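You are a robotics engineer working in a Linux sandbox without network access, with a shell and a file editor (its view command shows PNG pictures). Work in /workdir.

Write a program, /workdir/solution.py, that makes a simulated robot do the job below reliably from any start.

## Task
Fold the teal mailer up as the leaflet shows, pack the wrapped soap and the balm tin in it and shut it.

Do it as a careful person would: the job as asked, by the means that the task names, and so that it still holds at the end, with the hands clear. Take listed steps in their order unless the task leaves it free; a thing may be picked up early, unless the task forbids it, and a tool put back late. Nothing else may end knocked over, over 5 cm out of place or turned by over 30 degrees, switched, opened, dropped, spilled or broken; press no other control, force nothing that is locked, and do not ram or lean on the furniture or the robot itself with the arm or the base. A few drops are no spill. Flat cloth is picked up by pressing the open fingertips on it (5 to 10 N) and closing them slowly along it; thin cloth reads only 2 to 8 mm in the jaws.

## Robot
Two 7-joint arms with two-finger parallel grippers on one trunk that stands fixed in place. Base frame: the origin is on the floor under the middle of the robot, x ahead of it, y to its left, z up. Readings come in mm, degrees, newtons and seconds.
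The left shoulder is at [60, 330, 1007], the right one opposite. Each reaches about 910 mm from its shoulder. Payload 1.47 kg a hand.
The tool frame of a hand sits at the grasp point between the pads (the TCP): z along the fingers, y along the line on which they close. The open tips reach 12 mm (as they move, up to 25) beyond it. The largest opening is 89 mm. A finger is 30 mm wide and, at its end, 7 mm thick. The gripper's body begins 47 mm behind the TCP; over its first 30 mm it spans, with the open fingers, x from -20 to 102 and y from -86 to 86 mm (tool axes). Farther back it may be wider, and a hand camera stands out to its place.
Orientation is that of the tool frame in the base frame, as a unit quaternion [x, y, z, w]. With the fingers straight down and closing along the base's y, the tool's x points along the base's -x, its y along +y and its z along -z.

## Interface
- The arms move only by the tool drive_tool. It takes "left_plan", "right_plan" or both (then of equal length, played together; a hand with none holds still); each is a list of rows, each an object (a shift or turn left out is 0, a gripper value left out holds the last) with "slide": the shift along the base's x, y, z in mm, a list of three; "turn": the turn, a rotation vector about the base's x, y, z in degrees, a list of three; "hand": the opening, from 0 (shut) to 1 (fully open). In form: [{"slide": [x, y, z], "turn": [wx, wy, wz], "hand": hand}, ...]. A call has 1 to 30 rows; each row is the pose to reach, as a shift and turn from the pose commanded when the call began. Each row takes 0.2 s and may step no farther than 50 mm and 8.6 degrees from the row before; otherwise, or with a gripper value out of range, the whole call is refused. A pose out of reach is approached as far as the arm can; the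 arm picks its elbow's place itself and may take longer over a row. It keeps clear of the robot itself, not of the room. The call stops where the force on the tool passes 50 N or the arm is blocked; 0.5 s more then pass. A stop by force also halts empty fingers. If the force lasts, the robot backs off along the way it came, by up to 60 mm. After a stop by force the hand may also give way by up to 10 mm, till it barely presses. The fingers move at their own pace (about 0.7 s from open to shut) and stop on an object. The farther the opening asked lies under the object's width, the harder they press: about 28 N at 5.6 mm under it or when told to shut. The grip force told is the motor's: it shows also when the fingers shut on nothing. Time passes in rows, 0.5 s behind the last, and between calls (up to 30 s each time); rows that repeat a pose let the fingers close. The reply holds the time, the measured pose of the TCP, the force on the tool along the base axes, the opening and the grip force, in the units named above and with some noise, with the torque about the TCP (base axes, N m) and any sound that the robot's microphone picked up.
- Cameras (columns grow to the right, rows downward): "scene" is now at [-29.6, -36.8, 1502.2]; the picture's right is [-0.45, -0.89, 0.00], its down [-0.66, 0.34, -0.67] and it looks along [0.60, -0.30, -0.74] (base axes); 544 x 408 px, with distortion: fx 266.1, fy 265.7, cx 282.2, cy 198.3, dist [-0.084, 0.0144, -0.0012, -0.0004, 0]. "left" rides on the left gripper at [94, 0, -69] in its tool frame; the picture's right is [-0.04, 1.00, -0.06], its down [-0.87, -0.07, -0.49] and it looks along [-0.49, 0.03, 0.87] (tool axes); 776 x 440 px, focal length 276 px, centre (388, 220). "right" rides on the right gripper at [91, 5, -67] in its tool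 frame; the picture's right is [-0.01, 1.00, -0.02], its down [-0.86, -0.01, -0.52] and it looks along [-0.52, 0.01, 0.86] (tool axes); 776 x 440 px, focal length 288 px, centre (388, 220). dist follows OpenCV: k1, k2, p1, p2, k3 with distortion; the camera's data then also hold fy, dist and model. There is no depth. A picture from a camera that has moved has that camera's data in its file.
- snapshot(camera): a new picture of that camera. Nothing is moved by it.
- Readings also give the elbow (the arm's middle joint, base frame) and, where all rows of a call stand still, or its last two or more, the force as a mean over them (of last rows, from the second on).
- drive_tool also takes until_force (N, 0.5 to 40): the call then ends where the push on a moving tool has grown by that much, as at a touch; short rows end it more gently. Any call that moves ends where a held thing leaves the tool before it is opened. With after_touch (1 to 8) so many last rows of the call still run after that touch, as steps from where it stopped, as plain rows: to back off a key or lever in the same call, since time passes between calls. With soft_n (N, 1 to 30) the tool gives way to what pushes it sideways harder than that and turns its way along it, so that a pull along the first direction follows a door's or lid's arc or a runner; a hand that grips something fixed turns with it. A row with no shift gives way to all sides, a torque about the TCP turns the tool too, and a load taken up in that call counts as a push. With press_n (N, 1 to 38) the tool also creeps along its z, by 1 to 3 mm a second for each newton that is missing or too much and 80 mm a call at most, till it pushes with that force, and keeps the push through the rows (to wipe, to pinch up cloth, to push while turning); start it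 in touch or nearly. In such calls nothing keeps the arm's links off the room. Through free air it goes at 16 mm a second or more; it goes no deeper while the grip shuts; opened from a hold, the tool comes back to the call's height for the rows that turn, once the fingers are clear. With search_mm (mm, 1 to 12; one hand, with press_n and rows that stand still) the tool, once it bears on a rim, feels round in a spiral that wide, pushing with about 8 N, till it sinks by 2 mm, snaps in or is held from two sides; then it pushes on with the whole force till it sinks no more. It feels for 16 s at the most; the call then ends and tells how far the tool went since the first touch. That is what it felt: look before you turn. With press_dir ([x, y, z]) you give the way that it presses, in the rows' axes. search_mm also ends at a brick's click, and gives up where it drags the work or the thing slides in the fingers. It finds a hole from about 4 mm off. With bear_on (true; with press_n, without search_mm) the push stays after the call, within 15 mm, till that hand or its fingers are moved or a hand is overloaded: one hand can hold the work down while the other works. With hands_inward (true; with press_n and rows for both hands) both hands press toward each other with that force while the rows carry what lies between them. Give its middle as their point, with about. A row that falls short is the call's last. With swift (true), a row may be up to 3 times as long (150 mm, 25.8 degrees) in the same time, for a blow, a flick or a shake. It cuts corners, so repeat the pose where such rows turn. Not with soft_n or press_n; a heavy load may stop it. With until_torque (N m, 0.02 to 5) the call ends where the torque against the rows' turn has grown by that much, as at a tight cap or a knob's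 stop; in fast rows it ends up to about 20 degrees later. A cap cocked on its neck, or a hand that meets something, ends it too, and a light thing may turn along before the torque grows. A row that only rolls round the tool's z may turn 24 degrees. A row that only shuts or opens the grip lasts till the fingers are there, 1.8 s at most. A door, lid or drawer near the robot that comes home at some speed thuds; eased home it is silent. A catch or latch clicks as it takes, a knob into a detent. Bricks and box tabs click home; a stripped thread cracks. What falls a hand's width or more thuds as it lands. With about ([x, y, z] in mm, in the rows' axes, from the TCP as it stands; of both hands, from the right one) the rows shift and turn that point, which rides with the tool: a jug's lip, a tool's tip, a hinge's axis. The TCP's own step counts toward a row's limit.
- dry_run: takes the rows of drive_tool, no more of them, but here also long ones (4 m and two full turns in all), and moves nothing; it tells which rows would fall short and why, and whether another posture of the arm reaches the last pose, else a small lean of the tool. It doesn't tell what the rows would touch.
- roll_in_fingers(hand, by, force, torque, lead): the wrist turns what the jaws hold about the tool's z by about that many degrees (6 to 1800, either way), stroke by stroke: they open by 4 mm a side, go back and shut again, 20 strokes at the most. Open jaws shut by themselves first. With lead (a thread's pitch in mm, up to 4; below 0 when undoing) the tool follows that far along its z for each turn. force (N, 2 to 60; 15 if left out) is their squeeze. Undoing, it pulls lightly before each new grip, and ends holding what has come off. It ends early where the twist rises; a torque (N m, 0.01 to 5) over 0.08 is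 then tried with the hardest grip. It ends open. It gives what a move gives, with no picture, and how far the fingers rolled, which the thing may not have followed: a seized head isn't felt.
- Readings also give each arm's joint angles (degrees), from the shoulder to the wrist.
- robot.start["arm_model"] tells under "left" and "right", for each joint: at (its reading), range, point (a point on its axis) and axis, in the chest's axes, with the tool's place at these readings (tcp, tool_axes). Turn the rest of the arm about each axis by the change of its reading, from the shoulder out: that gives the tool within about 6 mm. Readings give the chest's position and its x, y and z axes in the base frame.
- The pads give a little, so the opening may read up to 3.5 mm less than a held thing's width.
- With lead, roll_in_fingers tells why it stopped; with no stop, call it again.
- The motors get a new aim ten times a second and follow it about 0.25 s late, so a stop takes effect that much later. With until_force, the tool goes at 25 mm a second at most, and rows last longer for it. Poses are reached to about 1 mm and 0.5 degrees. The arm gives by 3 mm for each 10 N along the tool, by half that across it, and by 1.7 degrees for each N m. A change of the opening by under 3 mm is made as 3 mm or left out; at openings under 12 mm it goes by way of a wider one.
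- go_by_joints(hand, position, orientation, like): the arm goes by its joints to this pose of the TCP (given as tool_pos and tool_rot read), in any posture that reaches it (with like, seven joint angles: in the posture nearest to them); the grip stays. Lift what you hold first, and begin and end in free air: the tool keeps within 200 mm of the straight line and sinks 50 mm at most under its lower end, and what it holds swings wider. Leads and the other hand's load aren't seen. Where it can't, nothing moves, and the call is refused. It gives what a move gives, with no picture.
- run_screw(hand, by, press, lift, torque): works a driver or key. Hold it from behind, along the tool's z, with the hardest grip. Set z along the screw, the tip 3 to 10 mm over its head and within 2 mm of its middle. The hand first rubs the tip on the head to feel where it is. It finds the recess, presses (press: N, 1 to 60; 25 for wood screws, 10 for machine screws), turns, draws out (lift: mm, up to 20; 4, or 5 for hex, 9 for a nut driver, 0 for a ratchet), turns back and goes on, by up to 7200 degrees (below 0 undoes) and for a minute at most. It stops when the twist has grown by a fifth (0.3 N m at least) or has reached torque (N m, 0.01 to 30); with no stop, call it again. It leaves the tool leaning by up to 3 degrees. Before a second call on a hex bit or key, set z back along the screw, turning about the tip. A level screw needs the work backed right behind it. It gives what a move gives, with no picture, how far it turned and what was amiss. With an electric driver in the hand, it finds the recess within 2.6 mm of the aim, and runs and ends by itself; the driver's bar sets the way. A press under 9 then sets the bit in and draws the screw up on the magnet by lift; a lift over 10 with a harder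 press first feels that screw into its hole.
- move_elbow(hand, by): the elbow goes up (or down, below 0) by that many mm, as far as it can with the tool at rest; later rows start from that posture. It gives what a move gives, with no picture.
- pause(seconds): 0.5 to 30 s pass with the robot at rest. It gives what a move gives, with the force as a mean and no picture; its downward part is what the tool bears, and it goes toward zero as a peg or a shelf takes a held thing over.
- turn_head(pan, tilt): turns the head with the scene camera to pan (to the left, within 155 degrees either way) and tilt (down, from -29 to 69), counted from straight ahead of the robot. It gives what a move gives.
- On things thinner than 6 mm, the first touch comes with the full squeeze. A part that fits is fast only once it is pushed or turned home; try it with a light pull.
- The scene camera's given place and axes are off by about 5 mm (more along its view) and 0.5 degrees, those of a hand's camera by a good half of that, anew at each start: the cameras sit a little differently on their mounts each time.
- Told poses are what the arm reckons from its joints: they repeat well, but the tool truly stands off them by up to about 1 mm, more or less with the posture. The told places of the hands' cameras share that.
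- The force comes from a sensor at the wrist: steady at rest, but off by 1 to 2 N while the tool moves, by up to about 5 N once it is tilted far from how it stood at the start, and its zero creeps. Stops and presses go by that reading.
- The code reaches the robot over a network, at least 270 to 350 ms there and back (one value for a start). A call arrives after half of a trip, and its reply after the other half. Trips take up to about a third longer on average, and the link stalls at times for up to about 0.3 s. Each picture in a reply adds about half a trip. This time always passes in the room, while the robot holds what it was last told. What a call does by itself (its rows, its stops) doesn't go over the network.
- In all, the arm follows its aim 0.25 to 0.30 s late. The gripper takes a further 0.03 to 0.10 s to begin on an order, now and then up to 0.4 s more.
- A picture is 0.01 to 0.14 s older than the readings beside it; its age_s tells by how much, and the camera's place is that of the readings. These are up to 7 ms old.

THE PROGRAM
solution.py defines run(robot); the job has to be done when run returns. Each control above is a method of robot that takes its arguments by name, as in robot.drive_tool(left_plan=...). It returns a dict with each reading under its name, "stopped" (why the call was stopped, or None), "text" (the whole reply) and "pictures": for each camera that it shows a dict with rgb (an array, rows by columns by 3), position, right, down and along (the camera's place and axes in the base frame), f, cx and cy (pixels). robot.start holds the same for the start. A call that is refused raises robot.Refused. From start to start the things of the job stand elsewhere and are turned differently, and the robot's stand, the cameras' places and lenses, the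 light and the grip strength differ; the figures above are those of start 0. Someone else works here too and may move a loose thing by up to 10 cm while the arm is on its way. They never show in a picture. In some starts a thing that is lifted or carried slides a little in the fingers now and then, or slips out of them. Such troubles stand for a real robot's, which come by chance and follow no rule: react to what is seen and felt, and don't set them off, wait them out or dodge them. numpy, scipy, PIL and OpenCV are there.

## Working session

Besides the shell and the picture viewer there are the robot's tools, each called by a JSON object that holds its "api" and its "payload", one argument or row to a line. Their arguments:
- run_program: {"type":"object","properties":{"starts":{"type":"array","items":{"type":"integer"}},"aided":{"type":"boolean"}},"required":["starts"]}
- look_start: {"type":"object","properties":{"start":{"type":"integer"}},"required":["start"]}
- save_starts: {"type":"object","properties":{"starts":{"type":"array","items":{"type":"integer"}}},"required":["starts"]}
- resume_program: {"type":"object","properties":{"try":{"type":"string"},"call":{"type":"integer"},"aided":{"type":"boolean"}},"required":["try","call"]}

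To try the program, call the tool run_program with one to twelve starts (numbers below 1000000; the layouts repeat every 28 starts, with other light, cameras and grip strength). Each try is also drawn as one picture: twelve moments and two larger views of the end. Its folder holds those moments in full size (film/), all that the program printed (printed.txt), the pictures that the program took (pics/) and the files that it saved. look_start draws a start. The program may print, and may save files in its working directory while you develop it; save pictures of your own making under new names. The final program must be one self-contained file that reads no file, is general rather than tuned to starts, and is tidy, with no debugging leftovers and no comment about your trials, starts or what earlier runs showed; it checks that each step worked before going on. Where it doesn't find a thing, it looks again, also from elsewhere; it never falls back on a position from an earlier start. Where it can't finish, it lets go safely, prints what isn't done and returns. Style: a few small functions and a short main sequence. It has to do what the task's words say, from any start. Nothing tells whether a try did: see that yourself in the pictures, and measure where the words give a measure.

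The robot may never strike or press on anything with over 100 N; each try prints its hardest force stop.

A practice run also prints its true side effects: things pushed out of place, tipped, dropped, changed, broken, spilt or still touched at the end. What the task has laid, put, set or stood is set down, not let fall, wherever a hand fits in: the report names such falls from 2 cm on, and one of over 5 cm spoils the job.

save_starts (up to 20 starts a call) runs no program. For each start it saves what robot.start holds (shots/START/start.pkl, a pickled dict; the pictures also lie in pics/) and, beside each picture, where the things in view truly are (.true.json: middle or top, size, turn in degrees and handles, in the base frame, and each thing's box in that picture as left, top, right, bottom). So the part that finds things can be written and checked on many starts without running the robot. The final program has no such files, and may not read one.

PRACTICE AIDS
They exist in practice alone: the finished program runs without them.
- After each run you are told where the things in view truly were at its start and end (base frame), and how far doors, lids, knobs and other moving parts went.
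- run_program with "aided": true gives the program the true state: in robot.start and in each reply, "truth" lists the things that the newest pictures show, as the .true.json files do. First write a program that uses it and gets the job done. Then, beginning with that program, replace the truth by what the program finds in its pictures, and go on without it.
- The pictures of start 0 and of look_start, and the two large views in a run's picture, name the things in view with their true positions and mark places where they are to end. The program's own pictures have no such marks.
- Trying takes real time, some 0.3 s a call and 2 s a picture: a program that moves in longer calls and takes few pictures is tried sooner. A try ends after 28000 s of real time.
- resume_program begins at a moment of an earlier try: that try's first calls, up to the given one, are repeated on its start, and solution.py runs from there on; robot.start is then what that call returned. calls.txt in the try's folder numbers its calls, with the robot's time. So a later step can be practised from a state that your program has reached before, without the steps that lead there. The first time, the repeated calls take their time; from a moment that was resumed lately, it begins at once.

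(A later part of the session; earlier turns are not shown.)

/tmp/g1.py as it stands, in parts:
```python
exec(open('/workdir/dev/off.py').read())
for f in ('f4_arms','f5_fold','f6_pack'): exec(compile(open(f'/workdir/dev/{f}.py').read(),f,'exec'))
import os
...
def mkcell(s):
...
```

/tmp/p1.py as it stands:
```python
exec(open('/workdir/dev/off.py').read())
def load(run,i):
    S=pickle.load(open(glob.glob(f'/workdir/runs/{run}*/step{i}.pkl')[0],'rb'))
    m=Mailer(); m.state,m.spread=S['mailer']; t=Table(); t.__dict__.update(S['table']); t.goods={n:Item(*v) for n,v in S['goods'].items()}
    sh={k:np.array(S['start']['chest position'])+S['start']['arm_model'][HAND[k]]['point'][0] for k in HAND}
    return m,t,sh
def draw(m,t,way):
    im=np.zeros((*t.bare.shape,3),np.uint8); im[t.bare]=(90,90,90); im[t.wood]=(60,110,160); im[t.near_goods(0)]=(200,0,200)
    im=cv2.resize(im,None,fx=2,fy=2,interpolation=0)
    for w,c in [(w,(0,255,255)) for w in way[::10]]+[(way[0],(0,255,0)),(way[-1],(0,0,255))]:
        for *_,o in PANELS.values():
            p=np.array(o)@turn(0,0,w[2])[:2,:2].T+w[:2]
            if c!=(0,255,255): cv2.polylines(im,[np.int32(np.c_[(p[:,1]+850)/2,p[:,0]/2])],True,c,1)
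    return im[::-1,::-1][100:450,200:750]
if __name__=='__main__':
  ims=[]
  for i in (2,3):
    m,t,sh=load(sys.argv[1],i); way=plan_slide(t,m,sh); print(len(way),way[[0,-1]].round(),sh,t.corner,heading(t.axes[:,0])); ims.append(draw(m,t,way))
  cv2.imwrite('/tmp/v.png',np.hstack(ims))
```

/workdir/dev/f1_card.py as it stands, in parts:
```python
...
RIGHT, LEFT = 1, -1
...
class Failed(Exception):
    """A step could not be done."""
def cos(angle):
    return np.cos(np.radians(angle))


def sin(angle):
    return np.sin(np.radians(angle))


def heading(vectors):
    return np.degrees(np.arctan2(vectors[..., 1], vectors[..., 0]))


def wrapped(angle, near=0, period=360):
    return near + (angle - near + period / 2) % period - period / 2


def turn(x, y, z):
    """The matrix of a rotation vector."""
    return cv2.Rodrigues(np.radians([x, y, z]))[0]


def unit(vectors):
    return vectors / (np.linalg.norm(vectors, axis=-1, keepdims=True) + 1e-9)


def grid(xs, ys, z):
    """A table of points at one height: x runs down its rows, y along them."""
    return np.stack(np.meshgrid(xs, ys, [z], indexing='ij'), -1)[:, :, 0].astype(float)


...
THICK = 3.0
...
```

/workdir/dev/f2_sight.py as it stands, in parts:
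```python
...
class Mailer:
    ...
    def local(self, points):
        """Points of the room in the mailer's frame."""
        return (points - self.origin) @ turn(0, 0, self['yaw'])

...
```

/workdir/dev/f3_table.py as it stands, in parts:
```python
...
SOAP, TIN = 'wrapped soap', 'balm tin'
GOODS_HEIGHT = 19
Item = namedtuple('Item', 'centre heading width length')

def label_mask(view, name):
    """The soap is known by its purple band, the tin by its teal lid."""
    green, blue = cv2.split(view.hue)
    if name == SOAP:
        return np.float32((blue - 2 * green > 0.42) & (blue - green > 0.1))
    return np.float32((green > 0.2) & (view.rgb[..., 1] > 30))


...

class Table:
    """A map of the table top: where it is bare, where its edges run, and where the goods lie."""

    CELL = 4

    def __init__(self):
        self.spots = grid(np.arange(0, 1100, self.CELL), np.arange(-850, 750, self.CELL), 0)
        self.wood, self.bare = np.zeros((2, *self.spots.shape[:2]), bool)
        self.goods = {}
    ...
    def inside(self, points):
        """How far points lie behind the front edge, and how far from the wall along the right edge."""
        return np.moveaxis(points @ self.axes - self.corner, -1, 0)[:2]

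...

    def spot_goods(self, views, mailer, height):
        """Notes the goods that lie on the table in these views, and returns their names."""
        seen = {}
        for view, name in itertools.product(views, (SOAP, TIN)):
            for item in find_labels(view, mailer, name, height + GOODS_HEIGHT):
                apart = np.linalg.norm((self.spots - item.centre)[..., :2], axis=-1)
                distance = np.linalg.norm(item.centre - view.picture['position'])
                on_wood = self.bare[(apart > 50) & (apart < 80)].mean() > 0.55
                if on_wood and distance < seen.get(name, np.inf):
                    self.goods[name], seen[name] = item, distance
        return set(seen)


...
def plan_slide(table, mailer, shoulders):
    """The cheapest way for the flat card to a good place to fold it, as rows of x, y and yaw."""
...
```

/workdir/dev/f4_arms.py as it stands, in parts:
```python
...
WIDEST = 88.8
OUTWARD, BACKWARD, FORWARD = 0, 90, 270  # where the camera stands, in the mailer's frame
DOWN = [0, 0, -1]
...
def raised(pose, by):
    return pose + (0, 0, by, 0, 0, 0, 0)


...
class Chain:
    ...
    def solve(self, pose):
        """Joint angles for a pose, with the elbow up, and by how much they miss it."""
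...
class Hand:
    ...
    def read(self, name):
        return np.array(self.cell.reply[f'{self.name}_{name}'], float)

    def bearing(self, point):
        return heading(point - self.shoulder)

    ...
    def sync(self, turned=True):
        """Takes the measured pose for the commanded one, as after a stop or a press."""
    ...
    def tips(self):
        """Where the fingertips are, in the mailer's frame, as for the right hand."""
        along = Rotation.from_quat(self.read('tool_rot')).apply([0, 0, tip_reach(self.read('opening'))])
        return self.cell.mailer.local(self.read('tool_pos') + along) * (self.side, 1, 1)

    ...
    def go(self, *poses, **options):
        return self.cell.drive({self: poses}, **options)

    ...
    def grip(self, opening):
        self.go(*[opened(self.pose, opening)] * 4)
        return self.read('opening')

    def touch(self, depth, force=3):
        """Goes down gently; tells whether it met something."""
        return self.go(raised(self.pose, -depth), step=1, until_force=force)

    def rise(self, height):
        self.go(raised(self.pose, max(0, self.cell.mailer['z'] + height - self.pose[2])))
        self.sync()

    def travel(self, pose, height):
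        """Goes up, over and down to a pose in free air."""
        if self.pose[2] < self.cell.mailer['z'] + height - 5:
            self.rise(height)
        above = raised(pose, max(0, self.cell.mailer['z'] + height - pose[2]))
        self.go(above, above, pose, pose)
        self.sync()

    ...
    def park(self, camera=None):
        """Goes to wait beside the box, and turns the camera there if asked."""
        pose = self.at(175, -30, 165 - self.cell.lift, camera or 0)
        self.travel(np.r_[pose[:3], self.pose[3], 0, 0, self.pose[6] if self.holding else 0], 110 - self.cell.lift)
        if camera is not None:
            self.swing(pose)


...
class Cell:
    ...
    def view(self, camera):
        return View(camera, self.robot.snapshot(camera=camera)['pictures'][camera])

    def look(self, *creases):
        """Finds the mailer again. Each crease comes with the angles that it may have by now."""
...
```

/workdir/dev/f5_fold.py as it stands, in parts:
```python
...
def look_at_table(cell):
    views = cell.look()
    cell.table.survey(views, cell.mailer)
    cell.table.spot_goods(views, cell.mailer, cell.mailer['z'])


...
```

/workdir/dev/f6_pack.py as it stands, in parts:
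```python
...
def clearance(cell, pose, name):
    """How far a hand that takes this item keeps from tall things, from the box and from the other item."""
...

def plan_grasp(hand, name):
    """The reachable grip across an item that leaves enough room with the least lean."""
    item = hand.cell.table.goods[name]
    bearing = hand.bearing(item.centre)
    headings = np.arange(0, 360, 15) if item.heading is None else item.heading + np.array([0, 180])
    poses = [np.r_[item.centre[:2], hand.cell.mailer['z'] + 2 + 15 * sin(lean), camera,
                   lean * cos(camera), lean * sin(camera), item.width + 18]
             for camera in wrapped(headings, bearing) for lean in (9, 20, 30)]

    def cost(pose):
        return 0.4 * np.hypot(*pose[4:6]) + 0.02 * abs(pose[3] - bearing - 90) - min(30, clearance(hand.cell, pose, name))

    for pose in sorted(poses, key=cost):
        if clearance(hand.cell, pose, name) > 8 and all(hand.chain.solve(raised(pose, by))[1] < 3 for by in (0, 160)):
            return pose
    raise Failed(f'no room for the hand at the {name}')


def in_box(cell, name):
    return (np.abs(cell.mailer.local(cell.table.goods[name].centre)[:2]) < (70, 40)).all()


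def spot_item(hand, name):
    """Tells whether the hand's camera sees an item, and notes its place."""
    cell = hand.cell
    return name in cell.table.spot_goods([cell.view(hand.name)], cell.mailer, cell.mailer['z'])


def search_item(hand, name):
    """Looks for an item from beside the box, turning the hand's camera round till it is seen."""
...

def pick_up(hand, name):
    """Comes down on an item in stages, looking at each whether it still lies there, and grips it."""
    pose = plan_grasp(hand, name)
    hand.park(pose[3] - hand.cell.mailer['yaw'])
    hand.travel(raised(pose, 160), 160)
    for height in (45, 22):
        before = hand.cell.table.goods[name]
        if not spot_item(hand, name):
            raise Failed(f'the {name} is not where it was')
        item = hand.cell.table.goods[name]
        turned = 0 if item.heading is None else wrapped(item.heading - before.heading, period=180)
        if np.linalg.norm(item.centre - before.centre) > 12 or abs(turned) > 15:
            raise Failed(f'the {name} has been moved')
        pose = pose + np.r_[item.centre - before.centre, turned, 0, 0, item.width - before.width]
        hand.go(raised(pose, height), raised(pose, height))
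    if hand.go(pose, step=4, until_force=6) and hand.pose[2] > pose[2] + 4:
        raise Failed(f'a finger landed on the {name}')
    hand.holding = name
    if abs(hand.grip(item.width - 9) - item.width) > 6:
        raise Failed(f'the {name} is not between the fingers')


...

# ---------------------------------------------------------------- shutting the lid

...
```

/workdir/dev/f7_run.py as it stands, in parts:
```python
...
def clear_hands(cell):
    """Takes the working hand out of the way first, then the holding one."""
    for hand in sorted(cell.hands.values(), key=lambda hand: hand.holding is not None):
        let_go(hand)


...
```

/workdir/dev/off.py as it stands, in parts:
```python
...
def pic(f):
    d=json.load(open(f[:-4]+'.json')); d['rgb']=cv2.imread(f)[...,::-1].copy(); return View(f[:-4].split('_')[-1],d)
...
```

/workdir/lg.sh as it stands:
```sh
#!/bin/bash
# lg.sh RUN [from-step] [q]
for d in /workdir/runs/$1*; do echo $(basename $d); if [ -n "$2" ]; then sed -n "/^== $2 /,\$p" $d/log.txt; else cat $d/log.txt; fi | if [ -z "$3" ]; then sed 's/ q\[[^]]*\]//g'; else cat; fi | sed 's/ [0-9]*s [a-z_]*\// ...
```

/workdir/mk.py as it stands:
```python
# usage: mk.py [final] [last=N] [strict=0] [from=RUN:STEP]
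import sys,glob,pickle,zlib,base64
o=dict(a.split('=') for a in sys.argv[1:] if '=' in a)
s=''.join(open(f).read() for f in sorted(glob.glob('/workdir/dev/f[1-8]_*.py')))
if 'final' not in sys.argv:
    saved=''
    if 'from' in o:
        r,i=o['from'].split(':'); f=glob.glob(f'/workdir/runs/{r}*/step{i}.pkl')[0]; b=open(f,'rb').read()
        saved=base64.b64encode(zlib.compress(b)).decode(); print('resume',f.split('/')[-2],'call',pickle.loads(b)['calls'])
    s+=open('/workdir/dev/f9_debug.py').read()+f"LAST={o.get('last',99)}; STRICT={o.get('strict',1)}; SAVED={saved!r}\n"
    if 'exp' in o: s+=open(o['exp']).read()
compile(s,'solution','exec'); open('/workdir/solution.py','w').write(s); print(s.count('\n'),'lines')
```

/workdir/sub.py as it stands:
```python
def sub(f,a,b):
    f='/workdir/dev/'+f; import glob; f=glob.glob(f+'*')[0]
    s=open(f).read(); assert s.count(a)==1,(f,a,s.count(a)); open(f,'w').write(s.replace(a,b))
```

View /tmp/v.png

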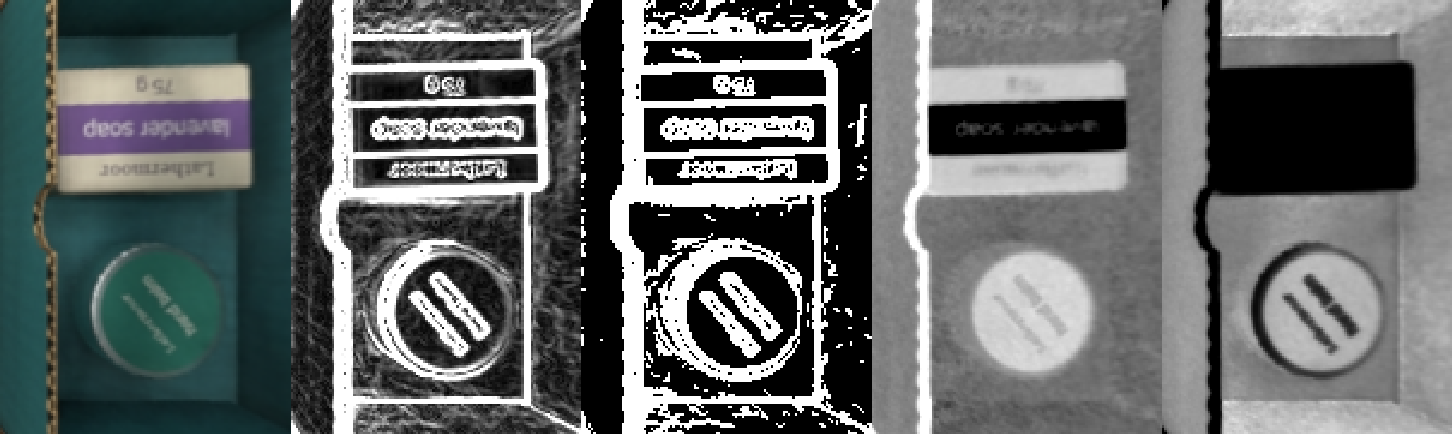

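```bash
cd /workdir && python3 - <<'E'
from sub import sub
s=open('dev/f3_table.py').read()
a=s.index('def label_mask'); b=s.index('class Table')
s=s[:a]+'''def label_outlines(view, mailer, name, spots):
    """The soap is known by its purple band, the tin by its teal lid, which is greener than the card."""
    green, blue = cv2.split(view.at(view.hue, mailer.state, spots))
    teal = (green > 0.2) & (view.at(view.rgb, mailer.state, spots)[..., 1] > 30)
    masks = [(blue - 2 * green > 0.42) & (blue - green > 0.1) if name == SOAP else teal]
    if name == TIN and teal.any():
        masks += [teal & (green - blue > np.median((green - blue)[teal]) + more) for more in np.arange(-0.02, 0.09, 0.02)]
    for mask in masks:
        mask = cv2.morphologyEx(np.uint8(mask), cv2.MORPH_CLOSE, np.ones((3, 3)))
        for outline in cv2.findContours(mask, cv2.RETR_LIST, cv2.CHAIN_APPROX_NONE)[0]:
            if 30 < len(outline) < 300 and cv2.contourArea(outline, True) < 0:
                yield np.float32(spots[outline[:, 0, 1], outline[:, 0, 0], :2])


def find_labels(view, mailer, name):
    """The blobs in one view that have the colour, size and shape of an item's label."""
    height = mailer['z'] + GOODS_HEIGHT
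    for outline in label_outlines(view, mailer, name, grid(np.arange(150, 1000, 2), np.arange(-800, 600, 2), height)):
        centre, sides, angle = cv2.minAreaRect(outline)
        short, long = min(sides) + 2, max(sides) + 2
        middle, radius = cv2.minEnclosingCircle(outline)
        if name == SOAP and 62 < long < 92 and 10 < short < 28:
            yield Item(np.r_[centre, height], angle + 90 * (sides[1] > sides[0]), 0.65 * long, long)
        elif name == TIN and 19 < radius < 30 and cv2.contourArea(outline) > 0.84 * np.pi * radius ** 2:
            yield Item(np.r_[middle, height], None, 2 * radius + 7, 2 * radius + 7)


'''+s[b:]
open('dev/f3_table.py','w').write(s)
sub('f3',"def spot_goods(self, views, mailer, height):","def spot_goods(self, views, mailer):")
sub('f3',"name, height + GOODS_HEIGHT):","name):")
for f in ('f5_fold','f6_pack'):
    s=open(f'dev/{f}.py').read().replace(", cell.mailer, cell.mailer['z'])",", cell.mailer)"); open(f'dev/{f}.py','w').write(s)
s=open('dev/f6_pack.py').read()
a=s.index('def plan_grasp'); b=s.index('def in_box')
s=s[:a]+'''def best_pose(hand, name, poses, room=14):
    """Of these poses at an item, the reachable one that leaves most room for least lean, or None."""
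    gaps = np.array([clearance(hand.cell, pose, name) for pose in poses])
    costs = [0.4 * np.hypot(*pose[4:6]) + 0.02 * abs(pose[3] - hand.bearing(pose[:3]) - 90) for pose in poses]
    for index in np.argsort(costs - gaps.clip(0, 30)):
        if gaps[index] > room and all(hand.chain.solve(raised(poses[index], by))[1] < 3 for by in (0, 160)):
            return poses[index]
    return None


def grasps(hand, item):
    """The ways to grip an item across its width, leaning towards the camera."""
    headings = np.arange(0, 360, 20) if item.heading is None else item.heading + np.array([0, 180])
    return np.array([(*item.centre[:2], hand.cell.mailer['z'] + 2 + 15 * sin(lean), camera,
                      lean * cos(camera), lean * sin(camera), item.width + 16)
                     for camera in wrapped(headings, hand.bearing(item.centre)) for lean in (9, 20)])


'''+s[b:]
a=s.index('def pick_up'); b=s.index('# ---------------------------------------------------------------- shutting')
s=s[:a]+'''def come_down(hand, name, pose):
    """Goes to just above a pose at an item in stages, looking at each whether it still lies there."""
    if pose is None:
        raise Failed(f'no room for the hand at the {name}')
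    goods = hand.cell.table.goods
    hand.park(pose[3] - hand.cell.mailer['yaw'])
    hand.travel(raised(pose, 160), 160)
    for height in (70, 22):
        before = goods[name]
        seen = spot_item(hand, name)
        shift = goods[name].centre - before.centre
        turned = 0 if before.heading is None else wrapped(goods[name].heading - before.heading, period=180)
        if not seen or np.linalg.norm(shift) > 15 or abs(turned) > 15:
            raise Failed(f'the {name} is not where it was')
        pose = pose + np.r_[shift, turned, 0, 0, 0]
        hand.go(raised(pose, height), raised(pose, height))
    return pose


def draw_out(hand, name):
    """Drags an item that can't be gripped where it lies to where it can, with the fingertips on its top."""
    table = hand.cell.table
    item, poses = table.goods[name], []
    for way in range(0, 360, 20):
        shift = np.array([70 * cos(way), 70 * sin(way), 0, 0, 0, 0, 0])
        if table.inside(item.centre + shift[:3]).min() > 55 and best_pose(hand, name, grasps(hand, item) + 0.7 * shift, 24) is not None:
            poses += [np.r_[item.centre, wrapped(way + across, hand.bearing(item.centre)), lean * unit(shift[:2]), 0]
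                      for across in (90, -90) for lean in (10, 25, 40)]
    pose = come_down(hand, name, best_pose(hand, name, poses))
    if hand.touch(30, force=2):
        hand.go(*[hand.pose] * 4, hand.pose + np.r_[70 * unit(pose[4:6]), [0] * 5], step=4, press_n=5, press_dir=DOWN)
    hand.rise(160)


def pick_up(hand, name):
    goods = hand.cell.table.goods
    pose = come_down(hand, name, best_pose(hand, name, grasps(hand, goods[name])))
    if hand.go(pose, step=3, until_force=6) and hand.pose[2] > pose[2] + 4:
        raise Failed(f'a finger landed on the {name}')
    hand.holding = name
    if abs(hand.grip(goods[name].width - 9) - goods[name].width) > 6:
        raise Failed(f'the {name} is not between the fingers')


def set_down(hand, end):
    """Lays what the hand holds into one end of the box, clear of where the wing and the tuck flap go."""
    width, lean, nod = hand.read('opening'), 11 + 4 * end, min(np.hypot(*hand.pose[4:6]), 13)
    x, z = 64 + 3.5 * end - width / 2, hand.tips()[2] + THICK + width / 2 * sin(lean)

    def at(inward, y, height):
        return hand.at(end * (x - inward), y, height, FORWARD, (-end * lean, -nod), hand.pose[6])

    hand.rise(160)
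    hand.park(FORWARD)
    hand.go(at(14, -10, 100), at(12, 0, 75), step=20)
    hand.sync()
    if not hand.go(at(0, 4, z + 9), step=4, until_force=8):
        hand.touch(14)
    if hand.tips()[2] > z + 12:
        hand.rise(100)
        hand.go(hand.at(180, -20, 100, FORWARD, (0, -nod), hand.pose[6]))
        raise Failed(f'the {hand.holding} does not reach the floor of the box')
    hand.holding = None
    hand.grip(width + 7)
    hand.go(at(14, 0, 80), at(14, -10, 100), step=15)


def pack(cell, name, end):
    hand = cell.hands[RIGHT]
    clear_hands(cell)
    cell.hands[LEFT].park(FORWARD)
    cell.hands[LEFT].travel(cell.hands[LEFT].at(250, -20, 200, FORWARD), 165)
    search_item(hand, name)
    if not in_box(cell, name):
        if best_pose(hand, name, grasps(hand, cell.table.goods[name])) is None:
            draw_out(hand, name)
            search_item(hand, name)
        pick_up(hand, name)
        set_down(hand, end)
    hand.travel(hand.at(0, -5, 115, FORWARD, opening=WIDEST), 110)
    return spot_item(hand, name) and in_box(cell, name)


'''+s[b:]
open('dev/f6_pack.py','w').write(s)
E
cat > /tmp/g2.py <<'E'
exec(open('/tmp/g1.py').read().split("if __name__")[0])
def come_down(h,n,p): raise Failed('NONE' if p is None else f"draw way{heading(p[4:6]):.0f} lean{np.hypot(*p[4:6]):.0f} c{clearance(c,p,n):.0f} q={h.chain.solve(p)[0].round()}")
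for s in range(28):
    c,T,views=mkcell(s); out=[]; G=dict(c.table.goods)
    for v in views:
        for n in G:
            for it in find_labels(v,c.mailer,n):
                d=np.linalg.norm(it.centre-G[n].centre)
                if d>10: out.append(f'FP {v.camera} {n[-4:]} {it.centre[:2].round()}')
    c.table.goods={}; c.table.spot_goods(views,c.mailer)
    out+=[f"{n[-4:]} "+(f"{np.linalg.norm(c.table.goods[n].centre-G[n].centre):.0f}/{c.table.goods[n].width-G[n].width:.0f}" if n in c.table.goods else 'MISS') for n in G]
    c.table.goods=G
    if s in (2,3,10,15,19,21,27):
        way=plan_slide(c.table,c.mailer,c.shoulders); c.mailer.state.update(zip(('x','y','yaw'),way[-1]))
        c.table.big=cKDTree([[9999,9999]]); h=c.hands[RIGHT]
        for n in (SOAP,TIN):
            if best_pose(h,n,grasps(h,G[n])) is None:
                t=time.time()
                try: draw_out(h,n)
                except Failed as e: out.append(f'{n} {e} {time.time()-t:.1f}s')
            del G[n]
    print(s,*out,flush=True)
exec(open('/tmp/p1.py').read().split("if __name__")[0])
m,t,sh=load('076_start19',13); v=pic(sorted(glob.glob('/workdir/runs/076_start19/pics/*right.png'))[-1]); print([m.local(i.centre).round() for n in (SOAP,TIN) for i in find_labels(v,m,n)])
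E
python3 /tmp/g2.py; python3 mk.py from=076_start19:13
```

```text
0 soap 2/3  tin 3/-1
1 soap 4/1  tin 4/-2
2 soap 1/-1  tin 2/2 wrapped soap draw way100 lean10 c34 q=[-10.  26.  -3. 114. -14.  36. -11.] 0.5s
3 soap 6/3  tin 8/-2 balm tin NONE 4.6s
4 soap 2/1  tin 1/-2
5 soap 1/-2  tin 2/-0
6 soap 1/-1  tin 2/2
7 soap 5/-0  tin 5/-1
8 soap 3/0  tin 2/-4
9 soap 3/1  tin 1/1
10 soap 4/1  tin 2/-2
11 soap 2/-2  tin 1/-1
12 soap 6/1  tin 8/-1
13 soap 4/-0  tin 5/-3
14 soap 6/-0  tin 4/0
15 soap 2/0  tin 2/-1 wrapped soap NONE 0.2s
16 soap 2/-0  tin 1/-1
17 soap 1/1  tin 2/0
18 soap 1/0  tin 2/1
19 soap 1/0  tin 3/-1
20 soap 4/2  tin 5/1
21 soap 4/0  tin 4/-2 wrapped soap draw way180 lean25 c25 q=[ 24.  65.  -3.  56. -12.  36. -59.] 0.3s
22 soap 3/2  tin 3/-0
23 soap 1/1  tin 2/-2
24 soap 2/-1  tin 1/1
25 soap 1/1  tin 1/-3
26 soap 3/-0  tin 1/-4
27 soap 2/-1  tin 3/-4 balm tin draw way-160 lean25 c48 q=[ 22.  67.   1.  53.  -3.  35. -85.] 10.1s
[array([-38.,   5.,  19.]), array([40.,  6., 19.]), array([40.,  8., 19.]), array([40.,  8., 19.]), array([40.,  8., 19.])]
resume 076_start19 call 329
1567 lines
```

{"api": "resume_program", "payload": {
  "try": "076_start19",
  "call": 329,
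  "aided": true
}}

```text
start 19: the program ran to its end; ended at 1073 s after 131 calls; force stops 0; side effects: none; picture: runs/077_start19/film.png
truly, at the start (base frame, mm): teal mailer middle [498.0, -192.0, 737.0], turned 165.0 degrees; wrapped soap middle [504.0, -565.0, 745.0], turned 164.0 degrees; teal mailer inside top [497.0, -196.0, 739.0], turned 165.0 degrees; balm tin middle [644.0, -545.0, 744.0], turned 26.0 degrees; teal mailer right lid wing middle [353.0, -330.0, 737.0], turned to 0.0 degrees (shut 90.0, open 0.0); teal mailer tuck flap middle [432.0, -434.0, 737.0], turned to -0.0 degrees (shut 90.0, open 0.0); teal mailer lid middle [454.0, -356.0, 737.0], turned to -0.0 degrees (shut 90.0, open 0.0); teal mailer right back ear middle [365.0, -243.0, 737.0], turned to 0.0 degrees (shut 90.0, open 0.0); teal mailer back wall middle [476.0, -275.0, 737.0], turned to -0.0 degrees (shut 90.0, open 0.0); scrap tin middle [454.0, 66.0, 750.0], turned -45.0 degrees; knurled top nut middle [454.0, 257.0, 872.0], turned -82.0 degrees; teal mailer right front ear middle [410.0, -80.0, 737.0], turned to -0.0 degrees (shut 90.0, open 0.0); chrome handle middle [422.0, 253.0, 856.0], turned -82.0 degrees; teal mailer front wall middle [521.0, -109.0, 737.0], turned to 0.0 degrees (shut 90.0, open 0.0); teal mailer left lid wing middle [553.0, -384.0, 737.0], turned to 0.0 degrees (shut 90.0, open 0.0); teal mailer right outer wall middle [380.0, -159.0, 737.0], turned to -0.0 degrees (shut 90.0, open 0.0)
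truly, at the end (base frame, mm): teal mailer middle [531.0, -213.0, 737.0], turned -109.0 degrees; wrapped soap middle [545.0, -177.0, 748.0], turned 163.0 degrees; teal mailer inside top [535.0, -214.0, 739.0], turned -109.0 degrees; balm tin middle [520.0, -250.0, 747.0], turned 106.0 degrees; teal mailer right lid wing middle [507.0, -293.0, 825.0], turned to 87.0 degrees (shut 90.0, open 0.0); teal mailer left lid wing middle [561.0, -135.0, 825.0], turned to 86.9 degrees (shut 90.0, open 0.0); teal mailer right wall top middle [502.0, -299.0, 796.0], turned to 88.0 degrees (shut 90.0, open 0.0); teal mailer left wall top middle [560.0, -128.0, 796.0], turned to 92.1 degrees (shut 90.0, open 0.0); teal mailer right outer wall middle [501.0, -302.0, 767.0], turned to 89.5 degrees (shut 90.0, open 0.0); teal mailer tuck flap middle [494.0, -201.0, 869.0], turned to 74.7 degrees (shut 90.0, open 0.0); teal mailer left outer wall middle [561.0, -125.0, 767.0], turned to 89.5 degrees (shut 90.0, open 0.0); teal mailer left inner wall middle [559.0, -131.0, 767.0], turned to 87.2 degrees (shut 90.0, open 0.0); teal mailer lid middle [550.0, -220.0, 838.0], turned to 38.9 degrees (shut 90.0, open 0.0); scrap tin middle [454.0, 66.0, 750.0], turned -45.0 degrees; teal mailer front wall middle [478.0, -195.0, 766.0], turned to 89.9 degrees (shut 90.0, open 0.0); teal mailer back wall middle [584.0, -231.0, 767.0], turned to 91.3 degrees (shut 90.0, open 0.0)
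truly, parts that move: teal mailer right lid wing turns from 90 (shut) to 0 (open) degrees: 0 at the start, 0 to 130.4 on the way, 87 at the end; teal mailer tuck flap turns from 90 (shut) to 0 (open) degrees: -0 at the start, -0 to 127.4 on the way, 74.7 at the end; teal mailer lid turns from 90 (shut) to 0 (open) degrees: -0 at the start, -2.8 to 65 on the way, 38.9 at the end; teal mailer right back ear turns from 90 (shut) to 0 (open) degrees: 0 at the start, 0 to 90 on the way, 89.5 at the end; teal mailer back wall turns from 90 (shut) to 0 (open) degrees: -0 at the start, -0 to 91.3 on the way, 91.3 at the end; teal mailer right front ear turns from 90 (shut) to 0 (open) degrees: -0 at the start, -0 to 90 on the way, 89.5 at the end; teal mailer front wall turns from 90 (shut) to 0 (open) degrees: 0 at the start, 0 to 90 on the way, 89.9 at the end; teal mailer left lid wing turns from 90 (shut) to 0 (open) degrees: 0 at the start, 0 to 133.7 on the way, 86.9 at the end
CHECK FAILED 18 tuck the flap in #460 bw=91 fw=90 lbe=90 lfe=90 liw=87 llw=87 low=90 lwt=92 l=39 rbe=90 rfe=90 riw=91 rlw=87 row=90 rwt=88 tf=75 D[0,-1,0] -1
END 18 #460 bw=91 fw=90 lbe=90 lfe=90 liw=87 llw=87 low=90 lwt=92 l=39 rbe=90 rfe=90 riw=91 rlw=87 row=90 rwt=88 tf=75 D[0,-1,0] -1
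```

```bash
cd /workdir && ./lg.sh 077 14
```

```text
077_start19
== 14 fold the right wing call 359
  look363 [517.3,-208.0,736.0,-108.8]  c0.06 |  D[-1,-1,-1] -0
#370 hold_wall:914 l[88.7,-33.4,41.8] F[0.0,0.4,-0.1] o30  D[-1,-1,-1] -0
#371 grip:639 l[88.7,-33.2,41.6] F[0.8,-0.2,0.0] o10  D[1,-1,-1] -0
  look371 [516.2,-210.2,736.0,-108.7]  c0.08 |  D[-1,-1,0] -0
#375 fold_wing:1339 r[120.2,91.8,103.0] F[-1.5,-0.1,0.0] o0 H[0,0,0]  D[-1,-1,0] -0
#376 fold_wing:1341 r[65.2,4.9,103.3] F[0.0,-0.3,0.3] o0 H[2,0,0] l=4 rlw=124 D[-2,-1,0] -0
#377 fold_wing:1341 r[59.8,9.1,103.7] F[-0.1,-0.9,0.8] o0 H[2,0,0] rlw=130 D[-2,0,0] -0
#378 fold_wing:1342 H[1,0,0] l=2 D[-2,0,0] -0
#379 fold_wing:1343 r[129.7,-14.3,129.3] F[-1.5,-0.3,0.3] o0 H[0,0,0] rlw=76 D[-1,-1,0] -0
  look380 [516.9,-209.6,735.9,-108.8]  c0.09 |  D[0,-1,0] -0
== 15 fold the left wing call 383
#385 grip:639 l[90.6,-32.7,42.3] F[-0.3,0.5,0.2] o22  D[0,-1,0] -0
  look389 [516.9,-210.0,735.9,-108.8]  c0.07 |  D[-1,-1,0] -0
#396 hold_wall:914 r[89.6,-33.4,41.9] F[-1.0,-0.4,-0.6] o30  D[-1,-1,0] -0
#397 grip:639 r[89.9,-32.6,42.0] F[-0.9,0.0,-0.6] o10  D[-1,-1,0] -0
  look397 [517.0,-210.1,735.9,-109.1]  c0.07 |  D[-1,-1,0] 0
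#401 fold_wing:1339 l[120.5,92.1,103.6] F[0.2,-0.4,-0.5] o0 H[-1,0,-1]  D[-2,-2,0] 0
#402 fold_wing:1341 l[68.7,2.9,102.8] F[1.7,-0.4,-0.1] o0 H[1,-1,-1] llw=123 l=4 D[-1,-1,0] 0
#403 fold_wing:1341 l[58.8,8.0,102.7] F[1.4,-0.3,-0.1] o0 H[0,0,-1] llw=134 l=2 D[-1,-1,0] 0
#404 fold_wing:1342 H[0,0,-1]  D[-1,-1,0] 0
#405 fold_wing:1343 l[129.5,-15.5,129.5] F[0.2,-0.3,-0.2] o0 H[-1,-1,-1] llw=78 D[-2,-2,0] 0
  look406 [516.6,-209.8,736.0,-108.9]  c0.08 |  D[-1,-1,0] -0
== 16 fold the tuck flap call 409
#411 grip:639 r[89.8,-32.3,41.7] F[-0.9,-0.5,-1.0] o22  D[-1,-1,0] -0
  look415 [516.5,-209.2,736.0,-108.8]  c0.08 |  D[-1,-1,0] -0
#421 touch:644 r[14.6,51.0,223.2] F[-0.8,-0.3,-0.3] o0  D[-1,-1,0] -0
#422 fold_tuck:1362 r[13.9,-43.3,163.9] F[-0.8,-1.6,3.0] o0 l=24 tf=62 D[-1,1,0] -0
#423 fold_tuck:1363 r[14.0,-10.0,136.9] F[-1.2,-2.4,2.6] o0 l=14 tf=127 D[-1,1,0] -0
#424 fold_tuck:1364 H[-1,-2,2]  D[-1,1,0] -0
#425 fold_tuck:1365 r[150.4,-50.9,190.6] F[-0.8,-0.4,-1.1] o0 l=10 tf=75 D[-1,1,0] -0
  look429 [519.1,-208.7,736.0,-108.1]  c0.03 |  D[1,-1,0] -1
== 17 lower the lid call 432
  look436 [519.3,-208.9,736.0,-108.0]  c0.03 |  D[1,-1,0] -1
#440 lower_lid:1383 r[110.4,32.9,142.2] F[-1.0,-0.3,-0.6] o0 l[110.2,33.2,142.3] F[0.3,0.1,0.1] o0  D[1,-1,0] -1
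#441 lower_lid:1384 r[98.7,32.9,142.0] F[1.9,-0.9,0.0] o0 l[98.7,32.9,141.4] F[2.3,0.2,-0.4] o0 llw=90 rlw=90 D[-1,-1,0] -0
#442 lower_lid:1386 r[95.0,-31.3,79.5] F[10.0,-0.9,1.4] o0 l[98.8,-29.0,79.0] F[9.9,0.4,1.0] o0 bw=91 llw=101 l=65 rlw=98 D[-1,7,0] -2
#443 lower_lid:1388 H[10,-1,1] H[10,1,0]  D[-1,7,0] -2
#444 lower_lid:1389 r[119.3,-32.1,79.3] F[-1.1,-0.6,-0.7] o0 l[118.6,-31.8,79.0] F[0.0,0.1,0.2] o0 llw=87 l=41 rlw=87 D[1,5,0] -2
  look448 [523.9,-210.6,735.9,-109.1] rlw:75/87 c0.02 |  D[0,0,0] -1
== 18 tuck the flap in call 451
#454 tuck_in:1406 r[0.1,-11.4,85.3] F[-0.5,-1.3,0.3] o77 l=57 tf=100 D[0,5,0] 0
#455 tuck_in:1406 r[-0.1,-11.4,77.7] F[2.4,-1.2,14.4] o68 l=61 tf=104 D[0,7,0] 0
#456 tuck_in:1407 r[0.4,-23.8,142.8] F[-1.1,-0.4,-1.0] o82 l=39 tf=75 D[0,7,0] 0
  look457 [532.0,-213.0,735.9,-108.2] tf:102/75 rlw:75/87 c0.04 |  D[0,-1,0] -1
CHECK FAILED 18 tuck the flap in #460 bw=91 fw=90 lbe=90 lfe=90 liw=87 llw=87 low=90 lwt=92 l=39 rbe=90 rfe=90 riw=91 rlw=87 row=90 rwt=88 tf=75 D[0,-1,0] -1
END 18 #460 bw=91 fw=90 lbe=90 lfe=90 liw=87 llw=87 low=90 lwt=92 l=39 rbe=90 rfe=90 riw=91 rlw=87 row=90 rwt=88 tf=75 D[0,-1,0] -1
```

```bash
cd /workdir && python3 - <<'E'
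from sub import sub
sub('f6',"""    hand.travel(at(33, -54, 178), 175)
    hand.go(at(33, -54, 98), at(26, -49, 91), at(20, -46, 86), at(18, -45, 80), at(17, -47, 73), step=3)
    hand.go(*[at(17, -64, 76)] * 2, at(17, -64, 150))""","""    hand.travel(at(11, -76, 178), 175)
    hand.go(at(11, -76, 125))
    hand.go(at(11, -76, 95), at(13, -58, 92), at(15, -41, 88), at(15, -41, 82), at(15, -44, 73), step=2)
    hand.go(*[at(15, -64, 78)] * 2, at(15, -64, 150))""")
sub('f6',"""    item, poses = table.goods[name], []
    for way in range(0, 360, 20):
        shift = np.array([70 * cos(way), 70 * sin(way), 0, 0, 0, 0, 0])
        if table.inside(item.centre + shift[:3]).min() > 55 and best_pose(hand, name, grasps(hand, item) + 0.7 * shift, 24) is not None:
            poses += [np.r_[item.centre, wrapped(way + across, hand.bearing(item.centre)), lean * unit(shift[:2]), 0]
                      for across in (90, -90) for lean in (10, 25, 40)]
    pose = come_down(hand, name, best_pose(hand, name, poses))
    if hand.touch(30, force=2):
        hand.go(*[hand.pose] * 4, hand.pose + np.r_[70 * unit(pose[4:6]), [0] * 5], step=4, press_n=5, press_dir=DOWN)
""","""    item = table.goods[name]

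    def helps(shift):
        moved = item._replace(centre=item.centre + shift)
        return table.inside(moved.centre).min() > 45 and best_pose(hand, name, grasps(hand, moved), room=24) is not None

    for distance in (50, 90, 130):
        ways = [way for way in range(0, 360, 20) if helps(turn(0, 0, way) @ (distance, 0, 0))]
        pose = best_pose(hand, name, [
            np.r_[item.centre, wrapped(way + across, hand.bearing(item.centre)), lean * cos(way), lean * sin(way), 0]
            for way, across, lean in itertools.product(ways, (90, -90), (10, 25, 40))])
        if pose is not None:
            break
    pose = come_down(hand, name, pose)
    if hand.touch(30, force=2):
        pull = np.r_[(distance + 15) * unit(pose[4:6]), np.zeros(5)]
        hand.go(*[hand.pose] * 4, hand.pose + pull, step=6, press_n=5, press_dir=DOWN)
""")
E
sed -i 's/for s in range(28):/for s in (2,3,15,21,27):/' /tmp/g2.py; python3 /tmp/g2.py;  python3 mk.py from=077_start19:18
```

```text
2 soap 1/-1  tin 2/2 wrapped soap draw way100 lean10 c34 q=[-10.  26.  -3. 114. -14.  36. -11.] 0.4s
3 soap 6/3  tin 8/-2 balm tin draw way-160 lean40 c50 q=[ 19.  69.   2.  59.  -6.  13. -86.] 8.6s
15 soap 2/0  tin 2/-1 wrapped soap draw way120 lean40 c27 q=[-38.  17.  -1. 178.  17. -53. -83.] 0.3s
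21 soap 4/0  tin 4/-2 wrapped soap draw way180 lean25 c25 q=[ 24.  65.  -3.  56. -12.  36. -59.] 0.2s
27 soap 2/-1  tin 3/-4 balm tin draw way-160 lean25 c48 q=[ 22.  67.   1.  53.  -3.  35. -85.] 6.3s
[array([-38.,   5.,  19.]), array([40.,  6., 19.]), array([40.,  8., 19.]), array([40.,  8., 19.]), array([40.,  8., 19.])]
resume 077_start19 call 451
1576 lines
```

{"api": "resume_program", "payload": {
  "try": "077_start19",
  "call": 451,
  "aided": true
}}

```text
start 19: the program ran to its end; ended at 1072 s after 11 calls; force stops 0; side effects: none; picture: runs/078_start19/film.png
truly, at the start (base frame, mm): teal mailer middle [498.0, -192.0, 737.0], turned 165.0 degrees; wrapped soap middle [504.0, -565.0, 745.0], turned 164.0 degrees; teal mailer inside top [497.0, -196.0, 739.0], turned 165.0 degrees; balm tin middle [644.0, -545.0, 744.0], turned 26.0 degrees; teal mailer right lid wing middle [353.0, -330.0, 737.0], turned to 0.0 degrees (shut 90.0, open 0.0); teal mailer tuck flap middle [432.0, -434.0, 737.0], turned to -0.0 degrees (shut 90.0, open 0.0); teal mailer lid middle [454.0, -356.0, 737.0], turned to -0.0 degrees (shut 90.0, open 0.0); teal mailer right back ear middle [365.0, -243.0, 737.0], turned to 0.0 degrees (shut 90.0, open 0.0); teal mailer back wall middle [476.0, -275.0, 737.0], turned to -0.0 degrees (shut 90.0, open 0.0); scrap tin middle [454.0, 66.0, 750.0], turned -45.0 degrees; knurled top nut middle [454.0, 257.0, 872.0], turned -82.0 degrees; teal mailer right front ear middle [410.0, -80.0, 737.0], turned to -0.0 degrees (shut 90.0, open 0.0); chrome handle middle [422.0, 253.0, 856.0], turned -82.0 degrees; teal mailer front wall middle [521.0, -109.0, 737.0], turned to 0.0 degrees (shut 90.0, open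 0.0); teal mailer left lid wing middle [553.0, -384.0, 737.0], turned to 0.0 degrees (shut 90.0, open 0.0); teal mailer right outer wall middle [380.0, -159.0, 737.0], turned to -0.0 degrees (shut 90.0, open 0.0)
truly, at the end (base frame, mm): teal mailer middle [535.0, -215.0, 737.0], turned -109.0 degrees; wrapped soap middle [548.0, -180.0, 748.0], turned 163.0 degrees; teal mailer inside top [539.0, -217.0, 739.0], turned -109.0 degrees; balm tin middle [460.0, -389.0, 744.0], turned -5.0 degrees; teal mailer right lid wing middle [511.0, -295.0, 825.0], turned to 86.9 degrees (shut 90.0, open 0.0); teal mailer left lid wing middle [565.0, -138.0, 825.0], turned to 86.9 degrees (shut 90.0, open 0.0); teal mailer right wall top middle [506.0, -301.0, 796.0], turned to 88.3 degrees (shut 90.0, open 0.0); teal mailer left wall top middle [564.0, -130.0, 796.0], turned to 92.0 degrees (shut 90.0, open 0.0); teal mailer tuck flap middle [498.0, -203.0, 872.0], turned to 66.8 degrees (shut 90.0, open 0.0); teal mailer right outer wall middle [505.0, -304.0, 767.0], turned to 89.5 degrees (shut 90.0, open 0.0); teal mailer left outer wall middle [565.0, -127.0, 767.0], turned to 89.5 degrees (shut 90.0, open 0.0); teal mailer left inner wall middle [563.0, -134.0, 767.0], turned to 87.3 degrees (shut 90.0, open 0.0); teal mailer lid middle [554.0, -222.0, 838.0], turned to 39.6 degrees (shut 90.0, open 0.0); scrap tin middle [454.0, 66.0, 750.0], turned -45.0 degrees; teal mailer front wall middle [481.0, -197.0, 766.0], turned to 89.5 degrees (shut 90.0, open 0.0); teal mailer back wall middle [588.0, -234.0, 767.0], turned to 90.5 degrees (shut 90.0, open 0.0)
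truly, parts that move: teal mailer right lid wing turns from 90 (shut) to 0 (open) degrees: 0 at the start, 0 to 132.1 on the way, 86.9 at the end; teal mailer tuck flap turns from 90 (shut) to 0 (open) degrees: -0 at the start, -0 to 119.1 on the way, 66.8 at the end; teal mailer lid turns from 90 (shut) to 0 (open) degrees: -0 at the start, -0 to 71.4 on the way, 39.6 at the end; teal mailer right back ear turns from 90 (shut) to 0 (open) degrees: 0 at the start, 0 to 0 on the way, 0 at the end; teal mailer back wall turns from 90 (shut) to 0 (open) degrees: -0 at the start, -0 to 91.3 on the way, 90.5 at the end; teal mailer right front ear turns from 90 (shut) to 0 (open) degrees: -0 at the start, -0 to 89.6 on the way, 89.5 at the end; teal mailer front wall turns from 90 (shut) to 0 (open) degrees: 0 at the start, 0 to 89.5 on the way, 89.5 at the end; teal mailer left lid wing turns from 90 (shut) to 0 (open) degrees: 0 at the start, 0 to 132.6 on the way, 86.9 at the end
CHECK FAILED 18 tuck the flap in #462 bw=90 fw=90 liw=87 llw=87 low=90 lwt=92 l=40 rfe=90 riw=91 rlw=87 row=90 rwt=88 tf=67 D[0,0,0] -1
END 18 #462 bw=90 fw=90 liw=87 llw=87 low=90 lwt=92 l=40 rfe=90 riw=91 rlw=87 row=90 rwt=88 tf=67 D[0,0,0] -1
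```

```bash
cd /workdir && ./lg.sh 078 18
```

```text
078_start19
== 18 tuck the flap in call 452
#455 tuck_in:1414 r[-0.4,-33.1,117.2] F[-0.6,0.0,0.1] o88 l=41 D[-1,13,0] 1
#456 tuck_in:1415 r[-1.2,-7.2,94.0] F[3.9,-1.0,20.5] o73 llw=88 l=59 rlw=88 tf=83 D[-1,13,9] 0 t9
#457 tuck_in:1415 r[-1.6,-9.0,85.9] F[2.4,-0.1,17.6] o79 l=71 tf=71 D[0,15,14] 0 t15
#458 tuck_in:1416 r[-0.4,-24.5,142.6] F[-0.8,-0.4,-1.0] o79 l=40 tf=67 D[1,12,0] 0
  look459 [535.2,-215.0,735.9,-108.4] tf:102/67 rlw:75/87 c0.06 |  D[0,0,0] -1
CHECK FAILED 18 tuck the flap in #462 bw=90 fw=90 liw=87 llw=87 low=90 lwt=92 l=40 rfe=90 riw=91 rlw=87 row=90 rwt=88 tf=67 D[0,0,0] -1
END 18 #462 bw=90 fw=90 liw=87 llw=87 low=90 lwt=92 l=40 rfe=90 riw=91 rlw=87 row=90 rwt=88 tf=67 D[0,0,0] -1
```

```bash
cd /workdir && python3 - <<'E'
from sub import sub
sub('f9',"    if 'experiment' in globals()","    if SAVED and not any(h.holding for h in cell.hands.values()): cell.look()\n    if 'experiment' in globals()")
E
python3 mk.py from=077_start19:18
```

```text
resume 077_start19 call 451
1577 lines
```

{"api": "resume_program", "payload": {
  "try": "077_start19",
  "call": 451,
  "aided": true
}}

```text
start 19: the program ran to its end; ended at 1075 s after 14 calls; force stops 0; side effects: gift box lid is still touched; gift box flap is still touched; picture: runs/079_start19/film.png
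truly, at the start (base frame, mm): teal mailer middle [498.0, -192.0, 737.0], turned 165.0 degrees; wrapped soap middle [504.0, -565.0, 745.0], turned 164.0 degrees; teal mailer inside top [497.0, -196.0, 739.0], turned 165.0 degrees; balm tin middle [644.0, -545.0, 744.0], turned 26.0 degrees; teal mailer right lid wing middle [353.0, -330.0, 737.0], turned to 0.0 degrees (shut 90.0, open 0.0); teal mailer tuck flap middle [432.0, -434.0, 737.0], turned to -0.0 degrees (shut 90.0, open 0.0); teal mailer lid middle [454.0, -356.0, 737.0], turned to -0.0 degrees (shut 90.0, open 0.0); teal mailer right back ear middle [365.0, -243.0, 737.0], turned to 0.0 degrees (shut 90.0, open 0.0); teal mailer back wall middle [476.0, -275.0, 737.0], turned to -0.0 degrees (shut 90.0, open 0.0); scrap tin middle [454.0, 66.0, 750.0], turned -45.0 degrees; knurled top nut middle [454.0, 257.0, 872.0], turned -82.0 degrees; teal mailer right front ear middle [410.0, -80.0, 737.0], turned to -0.0 degrees (shut 90.0, open 0.0); chrome handle middle [422.0, 253.0, 856.0], turned -82.0 degrees; teal mailer front wall middle [521.0, -109.0, 737.0], turned to 0.0 degrees (shut 90.0, open 0.0); teal mailer left lid wing middle [553.0, -384.0, 737.0], turned to 0.0 degrees (shut 90.0, open 0.0); teal mailer right outer wall middle [380.0, -159.0, 737.0], turned to -0.0 degrees (shut 90.0, open 0.0)
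truly, at the end (base frame, mm): teal mailer middle [414.0, -348.0, 761.0], turned -107.0 degrees; wrapped soap middle [431.0, -314.0, 771.0], turned 166.0 degrees; balm tin middle [425.0, -480.0, 744.0], turned 15.0 degrees; teal mailer tuck flap middle [457.0, -362.0, 920.0], turned to 84.8 degrees (shut 90.0, open 0.0); teal mailer lid middle [480.0, -369.0, 862.0], turned to 10.0 degrees (shut 90.0, open 0.0); teal mailer right lid wing middle [435.0, -446.0, 864.0], turned to 76.9 degrees (shut 90.0, open 0.0); teal mailer left lid wing middle [485.0, -279.0, 864.0], turned to 77.0 degrees (shut 90.0, open 0.0); teal mailer right wall top middle [400.0, -439.0, 819.0], turned to 93.1 degrees (shut 90.0, open 0.0); teal mailer back wall middle [473.0, -366.0, 779.0], turned to 90.1 degrees (shut 90.0, open 0.0); teal mailer left wall top middle [451.0, -266.0, 819.0], turned to 93.7 degrees (shut 90.0, open 0.0); teal mailer front wall middle [367.0, -334.0, 802.0], turned to 89.5 degrees (shut 90.0, open 0.0); teal mailer right inner wall middle [395.0, -433.0, 790.0], turned to 86.2 degrees (shut 90.0, open 0.0); teal mailer right outer wall middle [393.0, -440.0, 790.0], turned to 89.5 degrees (shut 90.0, open 0.0); teal mailer left inner wall middle [445.0, -268.0, 791.0], turned to 85.6 degrees (shut 90.0, open 0.0); teal mailer left outer wall middle [447.0, -261.0, 791.0], turned to 89.5 degrees (shut 90.0, open 0.0); teal mailer left front ear middle [416.0, -255.0, 796.0], turned to 89.5 degrees (shut 90.0, open 0.0)
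truly, parts that move: teal mailer right lid wing turns from 90 (shut) to 0 (open) degrees: 0 at the start, 0 to 85.9 on the way, 76.9 at the end; teal mailer tuck flap turns from 90 (shut) to 0 (open) degrees: -0 at the start, -0 to 108.2 on the way, 84.8 at the end; teal mailer lid turns from 90 (shut) to 0 (open) degrees: -0 at the start, -0 to 34.1 on the way, 10 at the end; teal mailer right back ear turns from 90 (shut) to 0 (open) degrees: 0 at the start, 0 to 0 on the way, 0 at the end; teal mailer back wall turns from 90 (shut) to 0 (open) degrees: -0 at the start, -0 to 91.3 on the way, 90.1 at the end; teal mailer right front ear turns from 90 (shut) to 0 (open) degrees: -0 at the start, -0 to -0 on the way, -0 at the end; teal mailer front wall turns from 90 (shut) to 0 (open) degrees: 0 at the start, 0 to 89.5 on the way, 89.5 at the end; teal mailer left lid wing turns from 90 (shut) to 0 (open) degrees: 0 at the start, 0 to 85.9 on the way, 77 at the end
FAILED 18 tuck the flap in #465 the mailer is not where or how it should be
END 18 #465 bw=90 fw=90 lfe=90 liw=86 llw=77 low=90 lwt=94 l=10 riw=86 rlw=77 row=90 rwt=93 tf=85 D[4,-41,24] 11 t12
```

```bash
cd /workdir && ./lg.sh 079
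```

```text
079_start19
  look452 [536.7,-214.5,735.9,-107.5] tf:72/59 rlw:77/86 c0.07 | fw=90 liw=87 llw=86 low=90 lwt=92 l=33 riw=91 rlw=86 row=90 rwt=88 tf=59 D[1,-1,0] -0
== 18 tuck the flap in call 455
#458 tuck_in:1414 r[-0.6,-32.9,117.9] F[-0.9,-0.3,-0.2] o88  D[1,-1,0] -0
#459 tuck_in:1415 r[-1.8,-3.1,95.7] F[2.8,3.8,23.8] o65 llw=83 l=30 rlw=83 tf=104 D[-1,-2,0] -1
#460 tuck_in:1415 r[-2.5,-1.6,90.3] F[3.2,7.6,26.8] o65 lwt=94 riw=86 rwt=94 tf=108 D[-1,-2,0] -1
#461 tuck_in:1416 r[0.2,-25.7,143.4] F[-1.0,-0.5,-1.2] o80 l=28 tf=63 D[2,-18,0] -0
  look462 [452.1,-364.4,735.9,-118.4] l:43/10 tf:67/85 LOST | lfe=90 D[4,-41,24] 11 t12
FAILED 18 tuck the flap in #465 the mailer is not where or how it should be
END 18 #465 bw=90 fw=90 lfe=90 liw=86 llw=77 low=90 lwt=94 l=10 riw=86 rlw=77 row=90 rwt=93 tf=85 D[4,-41,24] 11 t12
```

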